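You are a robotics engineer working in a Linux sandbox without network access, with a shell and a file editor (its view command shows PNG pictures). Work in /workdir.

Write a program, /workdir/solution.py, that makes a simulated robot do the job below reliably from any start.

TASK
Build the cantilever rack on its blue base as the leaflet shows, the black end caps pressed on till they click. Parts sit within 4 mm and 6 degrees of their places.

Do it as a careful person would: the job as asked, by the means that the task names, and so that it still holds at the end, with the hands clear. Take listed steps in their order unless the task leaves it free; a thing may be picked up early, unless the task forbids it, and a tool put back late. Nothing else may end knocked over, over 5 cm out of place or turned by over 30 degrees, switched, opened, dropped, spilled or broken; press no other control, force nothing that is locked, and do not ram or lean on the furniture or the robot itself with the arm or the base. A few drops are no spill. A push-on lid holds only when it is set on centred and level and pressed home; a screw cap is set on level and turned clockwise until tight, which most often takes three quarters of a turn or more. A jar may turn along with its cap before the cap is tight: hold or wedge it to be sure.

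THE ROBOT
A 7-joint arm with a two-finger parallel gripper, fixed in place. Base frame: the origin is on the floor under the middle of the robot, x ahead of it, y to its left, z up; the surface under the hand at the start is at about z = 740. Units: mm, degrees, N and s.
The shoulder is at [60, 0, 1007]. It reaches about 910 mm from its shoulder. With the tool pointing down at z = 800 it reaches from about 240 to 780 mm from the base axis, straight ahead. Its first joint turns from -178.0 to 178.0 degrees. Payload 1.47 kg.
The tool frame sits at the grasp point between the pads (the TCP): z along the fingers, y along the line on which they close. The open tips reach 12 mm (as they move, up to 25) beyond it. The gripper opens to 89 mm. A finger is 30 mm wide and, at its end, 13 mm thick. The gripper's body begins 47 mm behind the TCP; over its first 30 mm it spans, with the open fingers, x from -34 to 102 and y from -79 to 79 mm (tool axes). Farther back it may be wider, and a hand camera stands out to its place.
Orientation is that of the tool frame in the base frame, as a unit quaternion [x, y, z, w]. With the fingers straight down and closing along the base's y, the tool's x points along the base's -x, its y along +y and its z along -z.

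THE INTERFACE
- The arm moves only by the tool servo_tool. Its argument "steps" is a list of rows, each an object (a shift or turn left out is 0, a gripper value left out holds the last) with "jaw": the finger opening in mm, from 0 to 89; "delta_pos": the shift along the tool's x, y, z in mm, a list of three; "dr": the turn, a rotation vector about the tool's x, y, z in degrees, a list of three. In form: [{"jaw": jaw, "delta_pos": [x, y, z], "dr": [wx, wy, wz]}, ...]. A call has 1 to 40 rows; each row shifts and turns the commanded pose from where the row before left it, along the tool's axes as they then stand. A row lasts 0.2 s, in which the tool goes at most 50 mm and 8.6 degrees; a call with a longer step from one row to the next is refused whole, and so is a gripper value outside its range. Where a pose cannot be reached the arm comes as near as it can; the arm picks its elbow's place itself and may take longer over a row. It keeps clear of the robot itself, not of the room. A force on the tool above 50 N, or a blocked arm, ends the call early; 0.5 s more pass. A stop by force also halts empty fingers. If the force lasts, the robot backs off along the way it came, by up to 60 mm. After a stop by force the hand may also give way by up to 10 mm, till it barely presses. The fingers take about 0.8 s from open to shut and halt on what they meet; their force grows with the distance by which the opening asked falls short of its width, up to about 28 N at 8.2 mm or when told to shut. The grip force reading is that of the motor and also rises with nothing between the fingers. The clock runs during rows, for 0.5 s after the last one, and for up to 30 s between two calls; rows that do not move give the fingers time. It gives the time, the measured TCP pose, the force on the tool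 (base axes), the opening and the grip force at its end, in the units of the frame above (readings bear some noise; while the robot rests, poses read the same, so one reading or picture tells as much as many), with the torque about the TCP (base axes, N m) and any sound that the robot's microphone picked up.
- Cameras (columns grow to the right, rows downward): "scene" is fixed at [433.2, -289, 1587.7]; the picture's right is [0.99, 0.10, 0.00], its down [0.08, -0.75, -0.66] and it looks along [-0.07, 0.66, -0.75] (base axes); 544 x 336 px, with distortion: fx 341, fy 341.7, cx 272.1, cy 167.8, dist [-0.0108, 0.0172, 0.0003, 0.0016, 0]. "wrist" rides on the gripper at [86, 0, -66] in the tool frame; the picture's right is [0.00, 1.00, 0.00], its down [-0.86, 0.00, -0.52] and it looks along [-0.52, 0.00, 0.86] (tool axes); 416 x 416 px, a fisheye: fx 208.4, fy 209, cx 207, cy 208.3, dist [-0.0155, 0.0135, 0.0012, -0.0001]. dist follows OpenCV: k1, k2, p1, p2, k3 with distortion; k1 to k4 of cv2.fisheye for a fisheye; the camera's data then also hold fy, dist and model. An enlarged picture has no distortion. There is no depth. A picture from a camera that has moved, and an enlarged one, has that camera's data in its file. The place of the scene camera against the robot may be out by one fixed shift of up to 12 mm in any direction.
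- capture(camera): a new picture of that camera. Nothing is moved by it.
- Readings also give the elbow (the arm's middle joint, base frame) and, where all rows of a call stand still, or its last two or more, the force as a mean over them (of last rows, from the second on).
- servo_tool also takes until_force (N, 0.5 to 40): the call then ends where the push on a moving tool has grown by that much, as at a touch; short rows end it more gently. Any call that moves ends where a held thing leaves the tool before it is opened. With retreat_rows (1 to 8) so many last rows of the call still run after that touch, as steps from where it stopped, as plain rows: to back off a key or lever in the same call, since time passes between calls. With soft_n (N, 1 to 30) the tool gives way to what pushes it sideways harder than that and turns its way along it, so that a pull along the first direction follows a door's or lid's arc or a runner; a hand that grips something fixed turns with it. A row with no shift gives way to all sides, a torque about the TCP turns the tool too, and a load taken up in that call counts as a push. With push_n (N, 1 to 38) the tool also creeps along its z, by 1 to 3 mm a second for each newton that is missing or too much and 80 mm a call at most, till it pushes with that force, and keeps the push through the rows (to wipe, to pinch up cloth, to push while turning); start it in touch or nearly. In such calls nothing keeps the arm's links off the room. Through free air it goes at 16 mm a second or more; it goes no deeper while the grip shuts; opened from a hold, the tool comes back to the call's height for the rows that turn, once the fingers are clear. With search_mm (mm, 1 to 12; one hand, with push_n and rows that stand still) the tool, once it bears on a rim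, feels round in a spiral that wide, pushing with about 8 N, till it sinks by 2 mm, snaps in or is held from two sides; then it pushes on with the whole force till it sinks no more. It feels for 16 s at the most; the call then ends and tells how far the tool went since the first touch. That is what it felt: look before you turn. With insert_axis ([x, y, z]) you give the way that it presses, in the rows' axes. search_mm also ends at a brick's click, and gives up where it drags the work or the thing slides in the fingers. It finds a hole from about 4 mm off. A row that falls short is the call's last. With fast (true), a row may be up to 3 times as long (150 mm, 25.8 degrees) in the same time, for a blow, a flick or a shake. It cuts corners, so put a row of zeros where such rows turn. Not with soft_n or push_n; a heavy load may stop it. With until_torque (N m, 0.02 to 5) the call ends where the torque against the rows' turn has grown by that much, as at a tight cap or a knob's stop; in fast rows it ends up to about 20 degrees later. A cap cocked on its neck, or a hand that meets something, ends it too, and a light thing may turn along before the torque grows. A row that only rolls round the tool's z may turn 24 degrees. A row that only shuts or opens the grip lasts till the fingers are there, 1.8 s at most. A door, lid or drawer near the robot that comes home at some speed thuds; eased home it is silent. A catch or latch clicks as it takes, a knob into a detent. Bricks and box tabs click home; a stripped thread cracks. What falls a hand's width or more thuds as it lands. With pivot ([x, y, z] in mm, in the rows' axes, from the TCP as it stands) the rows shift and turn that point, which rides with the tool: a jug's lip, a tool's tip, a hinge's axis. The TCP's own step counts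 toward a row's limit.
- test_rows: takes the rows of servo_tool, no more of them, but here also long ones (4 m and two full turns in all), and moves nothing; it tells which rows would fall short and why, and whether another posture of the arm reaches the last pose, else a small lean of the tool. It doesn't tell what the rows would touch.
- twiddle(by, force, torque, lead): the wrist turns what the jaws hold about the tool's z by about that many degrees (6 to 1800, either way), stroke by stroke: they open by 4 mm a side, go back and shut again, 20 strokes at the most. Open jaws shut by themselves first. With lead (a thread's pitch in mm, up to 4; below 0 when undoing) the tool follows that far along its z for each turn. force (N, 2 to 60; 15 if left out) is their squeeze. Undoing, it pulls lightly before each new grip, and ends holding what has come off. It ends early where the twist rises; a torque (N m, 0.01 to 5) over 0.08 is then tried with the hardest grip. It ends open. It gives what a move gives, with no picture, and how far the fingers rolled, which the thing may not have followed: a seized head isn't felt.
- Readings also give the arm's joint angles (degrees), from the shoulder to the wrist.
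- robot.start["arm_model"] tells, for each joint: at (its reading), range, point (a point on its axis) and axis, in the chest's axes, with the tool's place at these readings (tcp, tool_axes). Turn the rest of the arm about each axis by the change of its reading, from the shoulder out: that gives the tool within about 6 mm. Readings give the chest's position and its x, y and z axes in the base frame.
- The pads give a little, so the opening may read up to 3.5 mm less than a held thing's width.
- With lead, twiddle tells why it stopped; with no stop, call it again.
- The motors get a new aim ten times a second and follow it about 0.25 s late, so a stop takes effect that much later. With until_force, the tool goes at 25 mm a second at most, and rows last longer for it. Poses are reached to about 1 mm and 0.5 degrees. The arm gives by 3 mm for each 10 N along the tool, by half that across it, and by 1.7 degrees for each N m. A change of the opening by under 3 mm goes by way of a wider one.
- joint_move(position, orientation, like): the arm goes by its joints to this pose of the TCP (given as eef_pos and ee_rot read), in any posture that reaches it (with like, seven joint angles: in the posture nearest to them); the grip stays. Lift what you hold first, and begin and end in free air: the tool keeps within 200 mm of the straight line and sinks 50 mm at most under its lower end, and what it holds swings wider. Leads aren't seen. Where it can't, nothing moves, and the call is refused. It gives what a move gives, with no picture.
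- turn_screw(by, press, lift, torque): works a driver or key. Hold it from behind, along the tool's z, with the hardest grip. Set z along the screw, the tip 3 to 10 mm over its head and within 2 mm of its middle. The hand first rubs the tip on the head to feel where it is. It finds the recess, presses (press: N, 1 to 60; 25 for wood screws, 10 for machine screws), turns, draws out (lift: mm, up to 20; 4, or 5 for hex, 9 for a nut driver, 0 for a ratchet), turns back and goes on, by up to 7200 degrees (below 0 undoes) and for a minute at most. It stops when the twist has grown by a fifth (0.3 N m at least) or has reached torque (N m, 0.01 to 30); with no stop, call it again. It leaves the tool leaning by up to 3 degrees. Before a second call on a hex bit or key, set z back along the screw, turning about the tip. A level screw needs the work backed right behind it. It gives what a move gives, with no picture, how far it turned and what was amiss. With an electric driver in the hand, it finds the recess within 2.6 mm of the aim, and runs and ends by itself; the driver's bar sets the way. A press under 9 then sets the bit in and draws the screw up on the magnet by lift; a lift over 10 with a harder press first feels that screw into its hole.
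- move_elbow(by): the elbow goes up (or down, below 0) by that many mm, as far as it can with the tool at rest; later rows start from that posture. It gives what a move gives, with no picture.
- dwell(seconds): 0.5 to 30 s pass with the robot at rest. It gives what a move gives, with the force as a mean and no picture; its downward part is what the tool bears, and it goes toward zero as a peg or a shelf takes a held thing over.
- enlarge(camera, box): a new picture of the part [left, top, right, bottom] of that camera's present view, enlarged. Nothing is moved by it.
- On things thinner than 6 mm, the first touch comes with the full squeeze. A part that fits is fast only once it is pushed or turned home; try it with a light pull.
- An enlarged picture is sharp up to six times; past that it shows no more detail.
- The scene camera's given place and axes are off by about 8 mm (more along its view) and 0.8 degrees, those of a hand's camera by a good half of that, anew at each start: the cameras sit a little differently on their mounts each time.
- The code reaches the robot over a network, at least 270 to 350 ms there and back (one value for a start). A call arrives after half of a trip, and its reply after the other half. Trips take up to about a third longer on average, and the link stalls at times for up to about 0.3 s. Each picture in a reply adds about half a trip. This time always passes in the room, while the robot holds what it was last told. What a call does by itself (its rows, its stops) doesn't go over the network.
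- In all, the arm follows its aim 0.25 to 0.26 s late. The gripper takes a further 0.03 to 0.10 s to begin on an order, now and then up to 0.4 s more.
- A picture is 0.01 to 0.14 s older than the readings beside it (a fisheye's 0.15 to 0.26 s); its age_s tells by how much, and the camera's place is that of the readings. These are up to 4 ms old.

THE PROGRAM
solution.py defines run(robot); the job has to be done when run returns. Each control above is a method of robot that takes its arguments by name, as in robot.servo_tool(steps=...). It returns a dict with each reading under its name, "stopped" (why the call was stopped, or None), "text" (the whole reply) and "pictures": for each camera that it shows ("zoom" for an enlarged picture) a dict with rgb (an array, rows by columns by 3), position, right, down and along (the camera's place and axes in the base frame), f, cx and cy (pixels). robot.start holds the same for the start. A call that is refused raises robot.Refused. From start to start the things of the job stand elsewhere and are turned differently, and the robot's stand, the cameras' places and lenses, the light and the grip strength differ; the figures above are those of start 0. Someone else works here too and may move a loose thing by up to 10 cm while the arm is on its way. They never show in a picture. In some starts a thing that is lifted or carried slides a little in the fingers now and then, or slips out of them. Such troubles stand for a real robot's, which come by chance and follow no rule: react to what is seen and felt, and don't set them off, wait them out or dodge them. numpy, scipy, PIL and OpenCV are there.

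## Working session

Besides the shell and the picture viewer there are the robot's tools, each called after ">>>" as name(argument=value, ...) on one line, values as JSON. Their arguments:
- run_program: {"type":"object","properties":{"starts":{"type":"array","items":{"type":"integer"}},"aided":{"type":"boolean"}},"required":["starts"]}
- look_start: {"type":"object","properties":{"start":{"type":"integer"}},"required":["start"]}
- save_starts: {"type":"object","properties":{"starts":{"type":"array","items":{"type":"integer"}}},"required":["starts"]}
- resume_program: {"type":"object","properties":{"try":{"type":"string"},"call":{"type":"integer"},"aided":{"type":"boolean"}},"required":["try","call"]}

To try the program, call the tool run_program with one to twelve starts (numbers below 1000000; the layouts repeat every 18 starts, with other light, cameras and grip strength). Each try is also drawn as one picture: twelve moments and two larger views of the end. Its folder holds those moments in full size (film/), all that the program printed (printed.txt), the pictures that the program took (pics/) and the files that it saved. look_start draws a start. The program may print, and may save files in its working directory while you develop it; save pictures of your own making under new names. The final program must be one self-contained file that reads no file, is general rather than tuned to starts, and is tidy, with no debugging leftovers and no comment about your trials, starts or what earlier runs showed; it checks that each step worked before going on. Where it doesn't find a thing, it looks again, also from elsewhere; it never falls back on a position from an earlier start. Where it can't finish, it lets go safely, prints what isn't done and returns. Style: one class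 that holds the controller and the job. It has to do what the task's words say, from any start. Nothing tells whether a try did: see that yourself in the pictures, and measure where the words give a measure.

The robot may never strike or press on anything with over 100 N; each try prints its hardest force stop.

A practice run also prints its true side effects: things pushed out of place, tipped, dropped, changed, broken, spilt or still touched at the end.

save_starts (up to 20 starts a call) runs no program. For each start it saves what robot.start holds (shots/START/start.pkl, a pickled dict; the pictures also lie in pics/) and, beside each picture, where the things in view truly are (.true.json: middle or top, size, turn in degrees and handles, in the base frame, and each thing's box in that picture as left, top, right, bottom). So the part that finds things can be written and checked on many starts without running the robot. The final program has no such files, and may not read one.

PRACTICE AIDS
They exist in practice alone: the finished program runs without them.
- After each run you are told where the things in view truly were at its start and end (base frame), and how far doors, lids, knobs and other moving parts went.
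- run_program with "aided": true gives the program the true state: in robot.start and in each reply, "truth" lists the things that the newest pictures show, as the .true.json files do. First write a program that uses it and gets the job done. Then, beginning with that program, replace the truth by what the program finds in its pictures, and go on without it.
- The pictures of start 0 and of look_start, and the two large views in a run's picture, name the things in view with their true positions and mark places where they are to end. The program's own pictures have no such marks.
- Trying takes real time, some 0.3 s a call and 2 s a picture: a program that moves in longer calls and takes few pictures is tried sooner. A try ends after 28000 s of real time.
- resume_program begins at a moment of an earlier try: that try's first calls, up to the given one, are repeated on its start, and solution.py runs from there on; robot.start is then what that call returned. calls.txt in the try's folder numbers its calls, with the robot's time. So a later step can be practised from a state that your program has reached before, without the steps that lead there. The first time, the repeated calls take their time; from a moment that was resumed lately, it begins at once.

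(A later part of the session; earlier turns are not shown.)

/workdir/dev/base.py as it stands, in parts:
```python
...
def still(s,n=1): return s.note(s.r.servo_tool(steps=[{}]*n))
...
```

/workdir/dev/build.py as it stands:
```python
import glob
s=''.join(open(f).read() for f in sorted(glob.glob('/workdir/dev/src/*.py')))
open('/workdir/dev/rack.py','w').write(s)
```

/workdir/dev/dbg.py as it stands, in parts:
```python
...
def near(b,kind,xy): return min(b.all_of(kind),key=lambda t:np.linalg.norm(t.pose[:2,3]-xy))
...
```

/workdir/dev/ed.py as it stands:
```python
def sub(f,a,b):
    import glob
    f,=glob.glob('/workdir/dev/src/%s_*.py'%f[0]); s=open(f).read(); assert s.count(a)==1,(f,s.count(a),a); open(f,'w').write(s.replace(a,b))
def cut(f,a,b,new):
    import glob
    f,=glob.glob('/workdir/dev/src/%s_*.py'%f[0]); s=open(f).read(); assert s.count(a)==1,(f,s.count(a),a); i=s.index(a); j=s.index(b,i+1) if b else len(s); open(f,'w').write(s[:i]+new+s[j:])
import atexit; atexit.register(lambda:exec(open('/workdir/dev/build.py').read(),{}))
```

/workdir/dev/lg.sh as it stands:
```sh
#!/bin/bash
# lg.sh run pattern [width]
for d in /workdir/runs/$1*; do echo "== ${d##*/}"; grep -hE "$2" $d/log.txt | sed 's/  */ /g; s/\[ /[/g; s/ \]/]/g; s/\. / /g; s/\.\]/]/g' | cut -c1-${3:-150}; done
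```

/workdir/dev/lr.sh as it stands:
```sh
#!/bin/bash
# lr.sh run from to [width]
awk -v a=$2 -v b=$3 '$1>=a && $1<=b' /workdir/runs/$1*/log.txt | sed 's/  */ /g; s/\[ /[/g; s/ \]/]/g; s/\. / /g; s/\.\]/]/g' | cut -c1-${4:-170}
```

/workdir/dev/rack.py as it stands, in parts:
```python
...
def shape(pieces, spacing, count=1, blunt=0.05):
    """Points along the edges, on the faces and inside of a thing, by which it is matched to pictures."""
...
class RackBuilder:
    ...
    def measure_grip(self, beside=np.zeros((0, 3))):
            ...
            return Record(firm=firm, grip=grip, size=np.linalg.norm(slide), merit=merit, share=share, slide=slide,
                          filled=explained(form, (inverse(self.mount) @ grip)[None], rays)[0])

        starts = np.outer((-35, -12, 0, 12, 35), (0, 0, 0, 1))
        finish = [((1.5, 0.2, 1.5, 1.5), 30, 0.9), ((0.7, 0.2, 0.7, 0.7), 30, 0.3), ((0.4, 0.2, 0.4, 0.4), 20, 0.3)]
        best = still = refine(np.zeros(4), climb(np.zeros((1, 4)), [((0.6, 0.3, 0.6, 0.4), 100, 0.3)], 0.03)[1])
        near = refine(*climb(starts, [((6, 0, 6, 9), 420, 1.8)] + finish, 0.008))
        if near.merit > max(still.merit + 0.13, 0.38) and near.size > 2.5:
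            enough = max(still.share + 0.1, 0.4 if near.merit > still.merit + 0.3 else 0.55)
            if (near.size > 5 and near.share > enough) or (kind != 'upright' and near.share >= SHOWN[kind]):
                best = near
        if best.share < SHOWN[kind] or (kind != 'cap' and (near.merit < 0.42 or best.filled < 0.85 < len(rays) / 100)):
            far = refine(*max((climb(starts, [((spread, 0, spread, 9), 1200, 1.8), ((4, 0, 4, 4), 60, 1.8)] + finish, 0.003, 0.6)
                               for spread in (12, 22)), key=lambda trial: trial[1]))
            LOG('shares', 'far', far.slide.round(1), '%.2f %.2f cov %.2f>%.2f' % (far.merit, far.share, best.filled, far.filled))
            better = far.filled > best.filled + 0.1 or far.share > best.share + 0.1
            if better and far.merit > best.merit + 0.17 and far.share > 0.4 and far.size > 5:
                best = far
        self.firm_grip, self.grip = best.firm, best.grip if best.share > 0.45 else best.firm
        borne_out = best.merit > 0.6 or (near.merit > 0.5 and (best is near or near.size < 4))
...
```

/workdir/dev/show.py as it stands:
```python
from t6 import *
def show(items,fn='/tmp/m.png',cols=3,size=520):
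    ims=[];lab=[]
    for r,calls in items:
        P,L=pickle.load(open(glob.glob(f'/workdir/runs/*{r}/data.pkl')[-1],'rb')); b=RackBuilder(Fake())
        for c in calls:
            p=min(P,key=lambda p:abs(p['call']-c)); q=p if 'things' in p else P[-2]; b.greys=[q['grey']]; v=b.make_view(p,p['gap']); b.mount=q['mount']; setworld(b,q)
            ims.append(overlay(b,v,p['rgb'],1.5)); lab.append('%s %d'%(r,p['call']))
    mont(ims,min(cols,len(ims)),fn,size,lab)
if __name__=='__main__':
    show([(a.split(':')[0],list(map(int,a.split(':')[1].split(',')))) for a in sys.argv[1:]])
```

```bash
cd /workdir/dev; cat src/c_robot.py; ls /workdir/runs; df -h /workdir | tail -1
```

```text
# ---------------------------------------------------------------- the robot

JOINT_POINTS = np.array([[60, 0, 1007], [60, 0, 1007], [60, 0, 1300], [112.5, 0, 1300],
                         [35, 0, 1642.5], [35, 0, 1642.5], [-41, 0, 1739.5]])
TOOL_AT_ZERO = shift(-41, 0, 1889.25) @ turn(z=180)
JOINT_LOW = np.array([-175, -116, -175, -3, -175, -95, -175.0])
JOINT_HIGH = np.array([175, 118, 175, 171, 175, 178, 175.0])
LINKS = ((2, box((5, 165), 70, (1130, 1355))), (3, box((15, 162), (-120, 0), (1250, 1430))),
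         (3, box((-12, 82), 47, (1350, 1530))), (4, box((-8, 78), (-108, 0), (1500, 1686))),
         (4, box((-8, 78), (0, 66), (1580, 1686))), (5, box((-84, 35), 48, (1595, 1712))))
POLE = box((-121, -69), (149, 201), (TABLE_Z, 1900))
COLUMN = box((-5, 125), 65, (TABLE_Z, 1070))
TABLE = box(600, 350, (0, 2 * TABLE_Z))
GROUND = box(1500, 1500, (TABLE_Z - 200, TABLE_Z))
CAMERA = shift(86.4, 0, -66.3) @ turn(y=-31.165) @ turn(z=90)
HAND = np.array([box(25, 51, (-75, -47)), box(38, 50, (-155, -75)), box(6, 80, (-90, -45)),
                 box((-54, -30), 17, (-122, -85)), shift(91, 0, -83) @ turn(y=-31) @ box(12.5, 12.5, 12.5),
                 shift(57, 0, -110) @ turn(y=-33) @ box(30, 5, 5), box(52, 52, (-190, -155))])
WIDE_OPEN = 88.0


def fingertip(gap):
    """How far the fingers reach beyond the tool's origin at this opening."""
    return np.sqrt(55 ** 2 - (gap / 2 - 9) ** 2) - 29.7


def fingers(gap, stroke=0.0):
    """The boxes of both fingers in the tool's frame, from the tips back, as they shut by this stroke."""
    tip = max(fingertip(gap), fingertip(gap - stroke))
    steps = ((7.5, 10, 0), (12, 25, 10), (17, 42, 25), (31, 72, 42))
    return np.array([box(16, sorted((side * (gap - stroke) / 2, side * (gap / 2 + thick))), (tip - back, tip - front))
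                     for thick, back, front in steps for side in (-1, 1)])


def link_poses(joints):
    """For each row of joint angles, how each of the seven links has moved from the zero posture."""
    angles = np.radians(joints)
    steps = np.tile(np.eye(4), (len(joints), 7, 1, 1))
    for k in range(7):
        i, j = (2, 0) if k % 2 else (0, 1)
        steps[:, k, i, i] = steps[:, k, j, j] = np.cos(angles[:, k])
        steps[:, k, j, i] = np.sin(angles[:, k])
        steps[:, k, i, j] = -steps[:, k, j, i]
        steps[:, k, :3, 3] = JOINT_POINTS[k] - steps[:, k, :3, :3] @ JOINT_POINTS[k]
        if k:
            steps[:, k] = steps[:, k - 1] @ steps[:, k]
    return steps


def tool_poses(joints):
    return link_poses(joints)[:, 6] @ TOOL_AT_ZERO


def link_boxes(joints):
    links = link_poses(joints)
    return np.stack([links[:, k] @ bounds for k, bounds in LINKS], axis=1)


def solve_joints(targets, joints, rounds=14):
    """Joint angles for these tool poses near the given ones, and whether each pose is reached."""
    joints = np.array(joints, float)
    freedom = np.array([1, 1, 0.15, 1, 1, 1, 1])
    for _ in range(rounds):
        links = link_poses(joints)
        tool = links[:, 6] @ TOOL_AT_ZERO
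        twist = np.cross(tool[:, :3, :3], targets[:, :3, :3], axis=1).sum(2) / 2
        error = np.c_[targets[:, :3, 3] - tool[:, :3, 3], 200 * twist]
        axes = np.stack([links[:, k, :3, 1 if k % 2 else 2] for k in range(7)], axis=1)
        pivots = np.einsum('nkij,kj->nki', links[:, :, :3, :3], JOINT_POINTS) + links[:, :, :3, 3]
        jacobian = np.concatenate([np.cross(axes, tool[:, None, :3, 3] - pivots), 200 * axes], axis=2)
        jacobian *= freedom[:, None]
        square = np.swapaxes(jacobian, 1, 2) @ jacobian + 30 * np.eye(6)
        step = np.degrees(jacobian @ np.linalg.solve(square, error[..., None]))[..., 0] * freedom
        joints += step * np.minimum(1, 25 / (np.abs(step).max(1, keepdims=True) + 1e-9))
    error = tool_poses(joints) - targets
    joints[:, ::2] = (joints[:, ::2] + 180) % 360 - 180
    return joints, (np.abs(error[:, :3, 3]).max(1) < 0.5) & (np.abs(error[:, :3, :3]).max((1, 2)) < 0.005)


def first_guess(targets, swing):
    """Rough joint angles for tool poses, with the elbow swung aside."""
    joints = np.zeros((len(targets), 7))
    wrist = targets[:, :3, 3] - 247 * targets[:, :3, 2]
    offset = -76 * unit(np.cross(targets[:, :3, 2], turn(z=90)[:3, :3].dot((wrist - SHOULDER).T).T))
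    for _ in range(3):
        centre = wrist - offset
        span = np.clip(np.linalg.norm(centre - SHOULDER, axis=1), 120, 640)
        joints[:, 3] = 180 - np.degrees(np.arccos((297.7 ** 2 + 351.2 ** 2 - span ** 2) / (2 * 297.7 * 351.2))) + 22.9
        joints[:, [0, 1, 4, 5, 6]], joints[:, 2] = 0, swing
        reach = moved(link_poses(joints)[:, 3], JOINT_POINTS[4:5])[:, 0] - SHOULDER
        rise = np.clip((centre[:, 2] - SHOULDER[2]) / np.hypot(reach[:, 0], reach[:, 2]), -1, 1)
        joints[:, 1] = np.degrees(np.arccos(rise) - np.arctan2(reach[:, 0], reach[:, 2]))
        joints[:, 0] = azimuth(centre) - azimuth(moved(link_poses(joints)[:, 3], JOINT_POINTS[4:5])[:, 0])
        r = np.swapaxes(link_poses(joints)[:, 3, :3, :3], 1, 2) @ targets[:, :3, :3] @ TOOL_AT_ZERO[:3, :3].T
        joints[:, 4] = np.degrees(np.arctan2(r[:, 1, 2], r[:, 0, 2]))
        joints[:, 5] = np.degrees(np.arccos(np.clip(r[:, 2, 2], -1, 1)))
        joints[:, 6] = np.degrees(np.arctan2(r[:, 2, 1], -r[:, 2, 0]))
        offset = -76 * link_poses(joints)[:, 5, :3, 0]
    return joints


def awkwardness(joints):
    """A cost for postures near the joints' limits or near a straight elbow or wrist; infinite too near."""
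    spare = np.minimum(joints - JOINT_LOW, JOINT_HIGH - joints).min(1)
    cost = (np.maximum(30 - spare, 0) / 12) ** 2 + (np.maximum(55 - joints[:, 3], 0) / 15) ** 2
    cost += (np.maximum(22 - joints[:, 5], 0) / 12) ** 2 + (joints[:, 2] / 45) ** 2
    cost += (np.maximum(-35 - joints[:, 1], 0) / 15) ** 2 + (joints[:, 4] / 150) ** 2
    return np.where((spare > 7) & (joints[:, 3] > 30) & (joints[:, 5] > 4), cost, np.inf)


def in_reach(targets):
    return np.linalg.norm(targets[:, :3, 3] - 247 * targets[:, :3, 2] - SHOULDER, axis=1) < 725


def postures(targets):
    """The most comfortable joint angles for each tool pose, and their cost."""
    best, cost = np.zeros((len(targets), 7)), np.full(len(targets), np.inf)
    for swing in (0, 20, -20, 40, -40, 60, -60):
        todo = np.flatnonzero(in_reach(targets) & (cost > 0.5 + (swing / 45) ** 2))
        if len(todo):
            joints, reached = solve_joints(targets[todo], first_guess(targets[todo], swing), 10)
            price = np.where(reached, awkwardness(joints), np.inf)
            price += np.maximum(45 - clearance(link_boxes(joints), POLE[None], 45), 0) / 5
            better = price < cost[todo]
            best[todo[better]], cost[todo[better]] = joints[better], price[better]
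    return best, cost

002_start14
003_start14
004_start14
005_start14
006_start14
007_start18
007_start19
007_start20
007_start21
007_start22
007_start23
007_start24
007_start25
007_start26
008_start18
009_start36
009_start37
009_start38
009_start39
009_start40
009_start41
009_start42
009_start43
009_start44
010_start45
010_start47
011_start46
011_start48
011_start49
011_start50
011_start51
011_start52
011_start53
011_start54
011_start55
011_start56
011_start57
011_start58
012_start59
012_start60
012_start61
012_start62
013_start63
013_start64
013_start65
013_start66
014_start72
015_start72
016_start74
016_start81
016_start86
016_start90
017_start103
017_start105
017_start107
017_start108
018_start0
019_start111
019_start112
019_start118
019_start121
020_start117
020_start123
020_start126
020_start136
021_start149
021_start150
021_start152
021_start153
022_start146
022_start147
022_start156
022_start158
023_start151
023_start155
023_start167
023_start168
024_start145
024_start148
024_start157
024_start159
025_start160
025_start161
025_start162
025_start166
025_start172
025_start174
025_start176
025_start186
/dev/vda        252G  9.9G   72G  13% /
```

```bash
cd /workdir/dev; export OMP_NUM_THREADS=1 OPENBLAS_NUM_THREADS=1; cat > /tmp/e.py <<'E'
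from ed import *
sub('j',"""            enough = max(still.share + 0.1, 0.4 if near.merit > still.merit + 0.3 else 0.55)
""","""            enough = max(still.share + 0.1, 0.4 if near.merit > still.merit + 0.3 else 0.55)
            if near.merit > max(still.merit + 0.28, 0.7):
                enough = 0.3
""")
E
PYTHONPATH=. python3 /tmp/e.py; ls /tmp/*.pkl; time python3 t22.py acc 2>&1 | tail -30
```

```text
/tmp/base.pkl
/tmp/base1.6.pkl
/tmp/base1.pkl
/tmp/base2.2.pkl
/tmp/caps.pkl
/tmp/end0.pkl
/tmp/end1.pkl
/tmp/end10.pkl
/tmp/end11.pkl
/tmp/end12.pkl
/tmp/end13.pkl
/tmp/end14.pkl
/tmp/end15.pkl
/tmp/end16.pkl
/tmp/end17.pkl
/tmp/end2.pkl
/tmp/end3.pkl
/tmp/end4.pkl
/tmp/end5.pkl
/tmp/end6.pkl
/tmp/end7.pkl
/tmp/end8.pkl
/tmp/end9.pkl
/tmp/g1.pkl
/tmp/g2.pkl
/tmp/gcases.pkl
/tmp/hcases.pkl
/tmp/hres.pkl
/tmp/m36.pkl
/tmp/t22_new.pkl
/tmp/t22_old.pkl
/tmp/t22_v3.pkl
/tmp/t22_v4.pkl
/tmp/up.pkl
/tmp/w0.pkl
/tmp/w36.pkl
/tmp/w38.pkl
/tmp/w45.pkl
/tmp/w46.pkl
/tmp/w47.pkl
/tmp/w48.pkl
/tmp/w49.pkl
/tmp/w50.pkl
/tmp/w51.pkl
/tmp/w52.pkl
/tmp/w53.pkl
/tmp/w54.pkl
/tmp/w55.pkl
/tmp/w56.pkl
/tmp/w57.pkl
/tmp/w58.pkl
/tmp/w59.pkl
/tmp/w60.pkl
/tmp/w61.pkl
/tmp/w62.pkl
/tmp/w63.pkl
/tmp/w64.pkl
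/tmp/w65.pkl
/tmp/w66.pkl
2 149 232 e0 174.1 e 171.5  cap SLID [ 0.05 -0.6  -3.03  5.08] 0.62 0.76 0.45 
61 152 292 e0 4.2 e 4.2  upright  [ 3.94 -0.42  1.23 -0.86] 0.13 0.41 0.37 T[-2.3 -0.4 -3.4] tilt 0/0 ('shares', 'far', array([ 4.2, -0.5,  1.1, -1.1]), '0.44 0.38 cov 0.96>0.95')
92 152 960 e0 170.3 e 171.5  cap SLID [ 0.13 -0.45  1.64  4.86] 0.48 0.76 0.73 
101 153 205 e0 1.4 e 11.8  upright SLID [9.52 0.26 6.57 1.84] 0.00 0.95 0.47 T[10.1 -0.9  6. ] tilt 2/0
116 153 447 e0 3.2 e 3.6  arm  [-1.06  0.18 -2.14 -1.09] 0.71 0.78 0.75 T[-2.4  0.4 -2.7] tilt 16/20
141 155 237 e0 38.0 e 28.3  upright SLID [2.78 0.45 4.5  2.54] 0.45 0.82 0.68 T[-20.2   0.7 -19.8] tilt 2/16
142 155 247 e0 37.0 e 27.1  upright SLID [2.99 0.37 4.15 2.62] 0.32 0.81 0.68 T[-19.2   0.7 -19.1] tilt 3/16
143 155 250 e0 27.8 e 27.4  upright  [-0.09  0.03  0.01  0.09] 0.84 0.85 0.63 T[-20.    0.3 -18.7] tilt 0/13
144 155 270 e0 39.8 e 31.7  upright SLID [-3.31  0.1   8.46  2.06] 0.40 0.75 0.50 T[-23.1   0.9 -21.6] tilt 2/17
145 155 273 e0 31.4 e 31.0  upright  [ 0.42  0.02 -0.25  0.05] 0.89 0.92 0.57 T[-22.5   1.1 -21.3] tilt 0/15
146 155 284 e0 30.2 e 29.7  upright  [-0.11  0.03  0.3   0.03] 0.86 0.91 0.82 T[-21.8   1.3 -20.1] tilt 0/14
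169 155 906 e0 14.0 e 13.5  arm  [1.84 0.12 0.54 0.91] 0.43 0.66 0.60 T[ -3.9 -12.8  -1.4] tilt 15/91
170 155 911 e0 14.5 e 14.1  arm  [ 1.91  0.11  0.28 -1.05] 0.48 0.70 0.60 T[ -4.4 -13.3  -1.7] tilt 15/89
196 167 408 e0 30.9 e 30.9 UNSURE tie  [-7.22 -0.51  0.09  1.64] 0.05 0.30 0.14 T[30.1 -0.1 -6.9] tilt 0/4 ('shares', 'far', array([-32.8,  -0.4,   5.4,   3.3]), '0.45 0.36 cov 0.99>0.97')
202 167 495 e0 213.7 e 210.0  tie SLID [18.68 -0.63 12.55 -0.9 ] 0.55 0.64 0.83 T[  -2.4 -204.4  -48.2] tilt 86/90 ('shares', 'far', array([18.7, -0.6, 12.5, -0.9]), '0.81 0.83 cov 0.75>0.87')
220 167 705 e0 48.3 e 8.9  tie SLID [41.61 -0.74  8.62 -8.3 ] 0.29 0.44 0.91 T[-4.5 -1.1 -7.7] tilt 98/100 ('shares', 'far', array([41.6, -0.7,  8.6, -8.3]), '0.97 0.91 cov 0.79>0.99')
221 167 708 e0 46.3 e 7.8  tie SLID [ 38.74   0.17  12.58 -11.3 ] 0.43 0.60 0.89 T[-3.4 -1.1 -6.9] tilt 101/102 ('shares', 'far', array([ 38.7,   0.2,  12.6, -11.3]), '0.93 0.89 cov 0.83>0.99')
222 167 711 e0 44.2 e 5.6  tie SLID [31.37 -0.23 23.87 -2.82] 0.63 0.67 0.90 T[-1.1 -1.2 -5.4] tilt 92/93 ('shares', 'far', array([31.4, -0.2, 23.9, -2.8]), '0.91 0.90 cov 0.82>0.99')
235 167 867 e0 228.4 e 227.2  tie SLID [-1.85 -0.63  2.12  1.89] 0.66 0.82 0.83 T[ -7.  215.  -73.2] tilt 90/85
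245 167 987 e0 4.4 e 4.4  tie  [ 2.01 -0.34 -8.18 -1.13] 0.69 0.81 0.79 T[ 1.3 -0.1  4.2] tilt 89/90
246 167 990 e0 4.1 e 4.0  tie  [ 0.26 -0.12 -0.23  0.21] 0.83 0.84 0.78 T[ 3.2  0.  -2.4] tilt 90/90
329 157 301 e0 152.5 e 151.4  tie SLID [-14.03   0.08  -7.95  -9.26] 0.45 0.65 0.63 T[-28.2 145.1  32.5] tilt 0/0
331 157 307 e0 152.3 e 154.7  tie SLID [-5.9  -0.03  3.4   4.79] 0.42 0.55 0.65 T[-23.8 145.4  47.3] tilt 0/0
350 157 629 e0 5.1 e 4.3  arm SLID [ 1.67 -0.39  0.73 -2.74] 0.48 0.68 0.64 T[ 0.5  0.3 -4.3] tilt 18/15
372 168 608 e0 24.2 e 24.2 UNSURE arm  [ 7.36  0.77  3.18 -7.16] 0.22 0.39 0.10 T[ -4.5   0.3 -23.8] tilt 3/2 ('shares', 'far', array([ 5. , -0.2, 16.2, -3.3]), '0.71 0.18 cov 0.78>0.94')
426 known 325 bad 19 >2.5 36 slid 52 unsure 2 cpu 0.5089109240633802
real	1m57.443s
user	3m34.863s
sys	0m16.019s
```

```bash
cd /workdir/dev; ./lg.sh 025_start186 "STUCK|ODD|REFUSED|search|errand|UNSEAT|examine|inspect|SLID|END|shoved" 110 | head -80; cat t33.py; cat top.py
```

```text
== 025_start186
99 179s errand pin [431.6 123.9 765.5]
123 224s errand pin [626.7 611.6 748.7]
149 267s search [627 610.5 749] []
149 270s errand pin [626 612.3 746.6]
168 305s search [653.1 596.4 748.3] []
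168 305s errand pin [635.4 615.4 746.2]
184 328s search [635.4 615.4 746.2] []
184 330s errand pin [635.3 614.3 748.1]
204 357s search [606.5 624.1 748] []
204 358s errand pin [625.6 624.2 747.7]
220 389s search [625.6 624.2 747.7] []
220 390s errand pin [625.7 623.6 748.6]
236 415s search [625.7 623.6 748.6] ['pin']
334 504s errand pin [625.2 624 747.7]
352 529s search [625.2 624 747.7] []
352 530s errand pin [625.2 624.4 747]
372 554s search [596 622.8 747.9] []
372 556s errand pin [620.8 626.9 745.9]
431 646s search [466.5 317.2 759.6] []
431 646s errand pin [433 301.2 748.8]
436 659s shoved [-7.5 -7.7 8.2] [0.4 -0.3 -0.5]
448 669s inspect [0.2 3.7 0.2 0 -0 -0.7] 0.56 True T[-0.9 0.1 0.4] tilt 0/0
453 682s shoved [-5.9 -5.4 3.7] [12.8 12.1 -3]
465 694s inspect [0.2 1 -0.1 0 0 -0.6] 0.56 True T[-0.6 0.5 0.3] tilt 0/0
487 724s search [492.8 290.4 746.8] []
487 725s errand pin [442.5 284.3 748.1]
512 764s search [429.3 281.3 748] []
512 764s errand pin [442.5 284.3 748.1]
531 789s search [442.5 284.3 748.1] []
531 790s errand pin [442.5 284.3 748.4]
722 1042s examine pin [0.6 -0.5 -1.3 1.1 -1.1 -4.7] 0.53 True T[-0.2 -0.9 0.2] tilt 1/1
872 1246s grip arm SLID [-2.4 0.4 -0.1 -1.6] 0.37 0.63 0.91 T[-1.3 0.6 1.9] tilt 32/32 G[11 -0 38]
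980 1354s errand pin [621.2 626.4 747.7]
980 1359s errand pin [442.7 284.4 749]
999 1389s search [442.7 284.4 749] []
999 1390s errand pin [442.6 284.4 747.8]
1096 1496s errand pin [442.9 284.5 748.7]
1114 1523s search [442.9 284.5 748.7] []
1114 1523s errand pin [621.2 626.4 747.5]
1114 1530s errand pin [442.4 284.4 748.3]
1132 1559s search [442.4 284.4 748.3] ['pin']
1228 1640s errand pin [442.7 284.5 749.1]
1333 1760s errand pin [443 284.4 748.3]
1352 1790s search [443 284.4 748.3] []
1352 1790s errand pin [621.2 626.7 747]
1352 1796s errand pin [442.6 284.3 748.2]
1449 1897s errand pin [442.8 284.4 748.4]
1449 1904s errand pin [621.1 626.3 747.5]
1449 1912s END ['pin', 'pin']
from rp import *
from top import top
import sys
r=Run(sys.argv[1]); c=np.array([float(sys.argv[2]),float(sys.argv[3]),0]); 
cv2.imwrite('/tmp/m.png',np.hstack([top(r.at(int(k)),c,int(sys.argv[4]),600) for k in sys.argv[5:]])[...,::-1])
from gt import *
def endstate(L,cls=RackBuilder):
    b=cls(Fake()); b.__dict__.update(pickle.load(open(f'/tmp/end{L}.pkl','rb'))); return b
def top(b,centre=None,half=230,n=430,extra=()):
    k=b.open_slots(); k=k[0].kind if k else None; T=b.loose(k)
    c=centre if centre is not None else T[0].pose[:3,3] if T else b.things[0].pose[:3,3]
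    im=np.full((n,n,3),235,np.uint8); sc=n/2/half
    pix=lambda p:np.int32(np.c_[n/2+(p[:,0]-c[0])*sc,n/2-(p[:,1]-c[1])*sc])
    cv2.polylines(im,[pix(moved(b.table.top,CORNERS[[0,2,6,4]]))],True,(0,0,0))
    for r in (300,500,700,800): cv2.circle(im,tuple(pix(SHOULDER[None])[0].tolist()),int(r*sc),(200,200,255))
    B,C=b.scenery(); B=np.concatenate([B,[POLE,COLUMN]]); C=np.r_[C,OTHER,OTHER]
    for j in np.argsort(moved(B,CORNERS)[:,:,2].max(1)):
        h=cv2.convexHull(pix(moved(B[j],CORNERS))); cv2.fillConvexPoly(im,h,PAL[C[j]].tolist()); cv2.polylines(im,[h],True,(60,60,60))
    for t in T: cv2.circle(im,tuple(pix(t.pose[None,:3,3])[0].tolist()),int((SHAPES[t.kind].reach+5)*sc),(255,0,255)); print(t.kind,t.pose[:3,3].round(),t.pose[2,:3].round(2),'r',int(radius(t.pose[:3,3])))
    for bx in extra: cv2.polylines(im,[cv2.convexHull(pix(moved(bx,CORNERS)))],True,(255,0,0))
    return im
if __name__=='__main__':
    I=[]
    for L in sys.argv[1:]:
        print('L',L,end=' '); im=top(endstate(L)); cv2.putText(im,L,(5,20),0,.7,(0,0,0),2); I.append(im)
    I+=[0*I[0]]*(-len(I)%3)
    cv2.imwrite('/tmp/m.png',np.vstack([np.hstack(I[k:k+3]) for k in range(0,len(I),3)])[...,::-1])
```

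```bash
cd /workdir/dev; export OMP_NUM_THREADS=1 OPENBLAS_NUM_THREADS=1; ./lr.sh 021_start153 195 225 170; python3 show.py 021_start153:205 025_start161:419,426; ./lr.sh 025_start186 123 240 130 | grep -v "^[0-9]* [0-9]*s \(trim\|bearer\)"
```

```text
195 250s ODD {'stops so far': '1, the hardest at 50 N'}
195 250s trim 1 [-0 -0.6 -0.1] [-0.1 0.2 -0]
196 251s ODD {'stops so far': '1, the hardest at 50 N'}
196 251s took [0.4 -0.4 -0.3 -0.1 0.2 -0] 24.8 27.6
197 252s ODD {'stops so far': '1, the hardest at 50 N'}
198 254s ODD {'stops so far': '1, the hardest at 50 N'}
199 255s ODD {'stops so far': '1, the hardest at 50 N'}
200 256s shares 0.52 0.42
200 256s grip upright [9.5 0.4 -4.8 -1.8] 0.00 0.57 0.52 T[-0.7 -0.4 -0.8] tilt 90/90 G[1 0 28]
200 256s plan upright 0.6 [213 254 882] [0 20 19] [-0 -0.7 -0.7] [86 -4 -0 138 -32 82 148] 
201 260s ODD {'stops so far': '1, the hardest at 50 N'}
202 261s ODD {'stops so far': '1, the hardest at 50 N'}
203 263s ODD {'stops so far': '1, the hardest at 50 N'}
204 263s ODD {'stops so far': '1, the hardest at 50 N'}
205 265s shares 0.45 0.35
205 265s grip upright [4.4 0.2 3.1 -1.4] 0.00 1.03 0.45 T[0.1 -1.2 -0.5] tilt 0/0 G[1 1 28]
205 265s bearer base [-0.2 0.5 -0 -0 -0 -0.3] 0.16 T[0 0.8 0.2] tilt 0/0
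206 269s ODD {'stops so far': '1, the hardest at 50 N'}
207 270s ODD {'stops so far': '1, the hardest at 50 N'}
209 272s ODD {'stops so far': '1, the hardest at 50 N'}
210 274s ODD {'stops so far': '1, the hardest at 50 N'}
211 274s ODD {'stops so far': '1, the hardest at 50 N'}
213 277s ODD {'stops so far': '1, the hardest at 50 N'}
214 278s ODD {'stops so far': '1, the hardest at 50 N'}
215 280s inspect [-18.7 -160 -0.4 0 0 -21] 0.03 False T?
215 280s seated upright [0.1 0.2 0 -0.1 0 0] 0.06 [0 0 0.3] T[0.9 0.2 0.2] tilt 0/0
216 281s ODD {'stops so far': '1, the hardest at 50 N'}
217 282s ODD {'stops so far': '1, the hardest at 50 N'}
219 286s ODD {'stops so far': '1, the hardest at 50 N'}
220 287s ODD {'stops so far': '1, the hardest at 50 N'}
221 289s ODD {'stops so far': '1, the hardest at 50 N'}
222 290s ODD {'stops so far': '1, the hardest at 50 N'}
224 293s ODD {'stops so far': '1, the hardest at 50 N'}
225 294s ODD {'stops so far': '1, the hardest at 50 N'}
123 224s errand pin [626.7 611.6 748.7]
123 232s plan pin 1.9 [627 612 749] [-21 2 34] [0.4 -0.9 -0.1] [38 75 0 50 85 50 -108] 
131 242s confirm pin [-0.3 1.1 -0.1 1.9 3.3 0] 0.5 [1 0.9] T[0 -1.5 2] tilt 92/90
131 247s plan pin 5.3 [627 611 749] [-24 -13 -1] [0.7 -0.7 -0.2] [37 83 20 33 28 34 30] 
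139 256s confirm pin [0.7 -0.6 0.6 -0.1 -1.2 0] 0.3 [1 0.9] T[-0.6 -1 1.2] tilt 91/90
149 267s search [627 610.5 749] []
149 270s errand pin [626 612.3 746.6]
149 280s plan pin 2.0 [626 612 747] [-25 6 34] [0.5 -0.9 -0.2] [40 70 0 59 92 44 -115] 
156 291s confirm pin [-1.7 1.1 -0.8 -0.2 -0.2 0] 0.47 [1 0.9] T[-0.1 -0.8 1.3] tilt 92/90
168 305s search [653.1 596.4 748.3] []
168 305s errand pin [635.4 615.4 746.2]
168 310s plan pin 3.7 [635 615 746] [-23 30 -21] [0.7 -0.5 -0.5] [35 79 20 43 8 20 51] 
175 320s confirm pin [-2.5 2.2 0.7 -0.5 -1.8 0] 0.19 [1 0.9] T[-0.5 -2 1.7] tilt 88/90
184 328s search [635.4 615.4 746.2] []
184 330s errand pin [635.3 614.3 748.1]
184 335s plan pin 3.8 [635 614 748] [-21 31 -12] [0.8 -0.6 -0.3] [33 78 20 42 20 28 -139] 
191 343s confirm pin [0.1 0.2 -0 0.2 0.2 0] 0.53 [1 0.9] T[-0.7 -0.8 1] tilt 92/90
204 357s search [606.5 624.1 748] []
204 358s errand pin [625.6 624.2 747.7]
204 371s plan pin 5.6 [626 624 748] [-19 38 -7] [0.7 -0.7 -0.2] [33 80 20 38 25 37 -152] 
211 380s confirm pin [-0.8 0.5 0.5 1.2 0.3 -0] 0.41 [1 0.9] T[-0.8 -0.4 1.5] tilt 92/90
220 389s search [625.6 624.2 747.7] []
220 390s errand pin [625.7 623.6 748.6]
220 395s plan pin 4.2 [626 624 749] [-20 31 -23] [0.7 -0.6 -0.4] [35 78 20 45 15 19 53] 
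227 404s confirm pin [0.3 0.6 0.4 1.2 -0.1 -0] 0.23 [0.9 1] T[-0.6 -1.1 1.3] tilt 91/90
236 415s search [625.7 623.6 748.6] ['pin']
```

View /tmp/m.png

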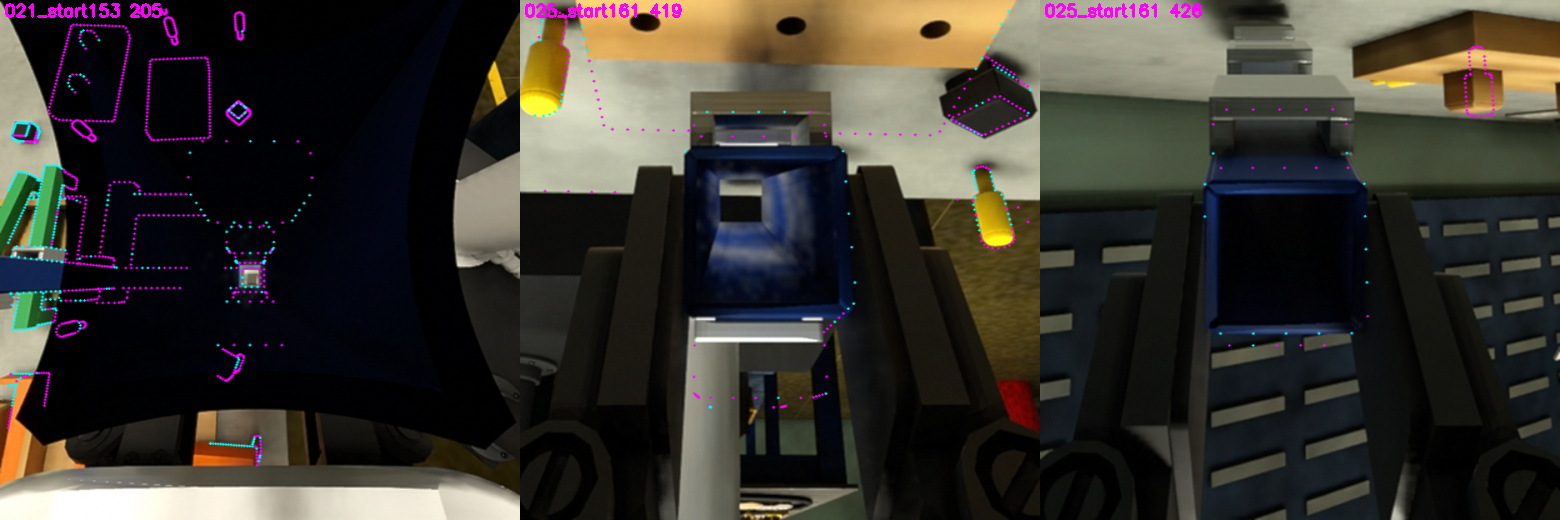

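```bash
cd /workdir/dev; export OMP_NUM_THREADS=1 OPENBLAS_NUM_THREADS=1; python3 t33.py 025_start186 560 500 300 123 431; cp /tmp/m.png /tmp/m1.png; python3 show.py 025_start186:131,156,191; python3 - <<'E'
import cv2, numpy as np
a=cv2.imread('/tmp/m1.png'); b=cv2.imread('/tmp/m.png'); b=cv2.resize(b,(a.shape[1],int(b.shape[0]*a.shape[1]/b.shape[1]))); cv2.imwrite('/tmp/m.png',np.vstack([a,b]))
E
```

```text
upright [426. 393. 780.] [-0.04  0.99  0.16] r 537
upright [540. 163. 860.] [ 0. -0.  1.] r 506
tie [423. 476. 762.] [-0.    0.05  1.  ] r 599
tie [636. 371. 748.] [-0.    1.   -0.01] r 685
```

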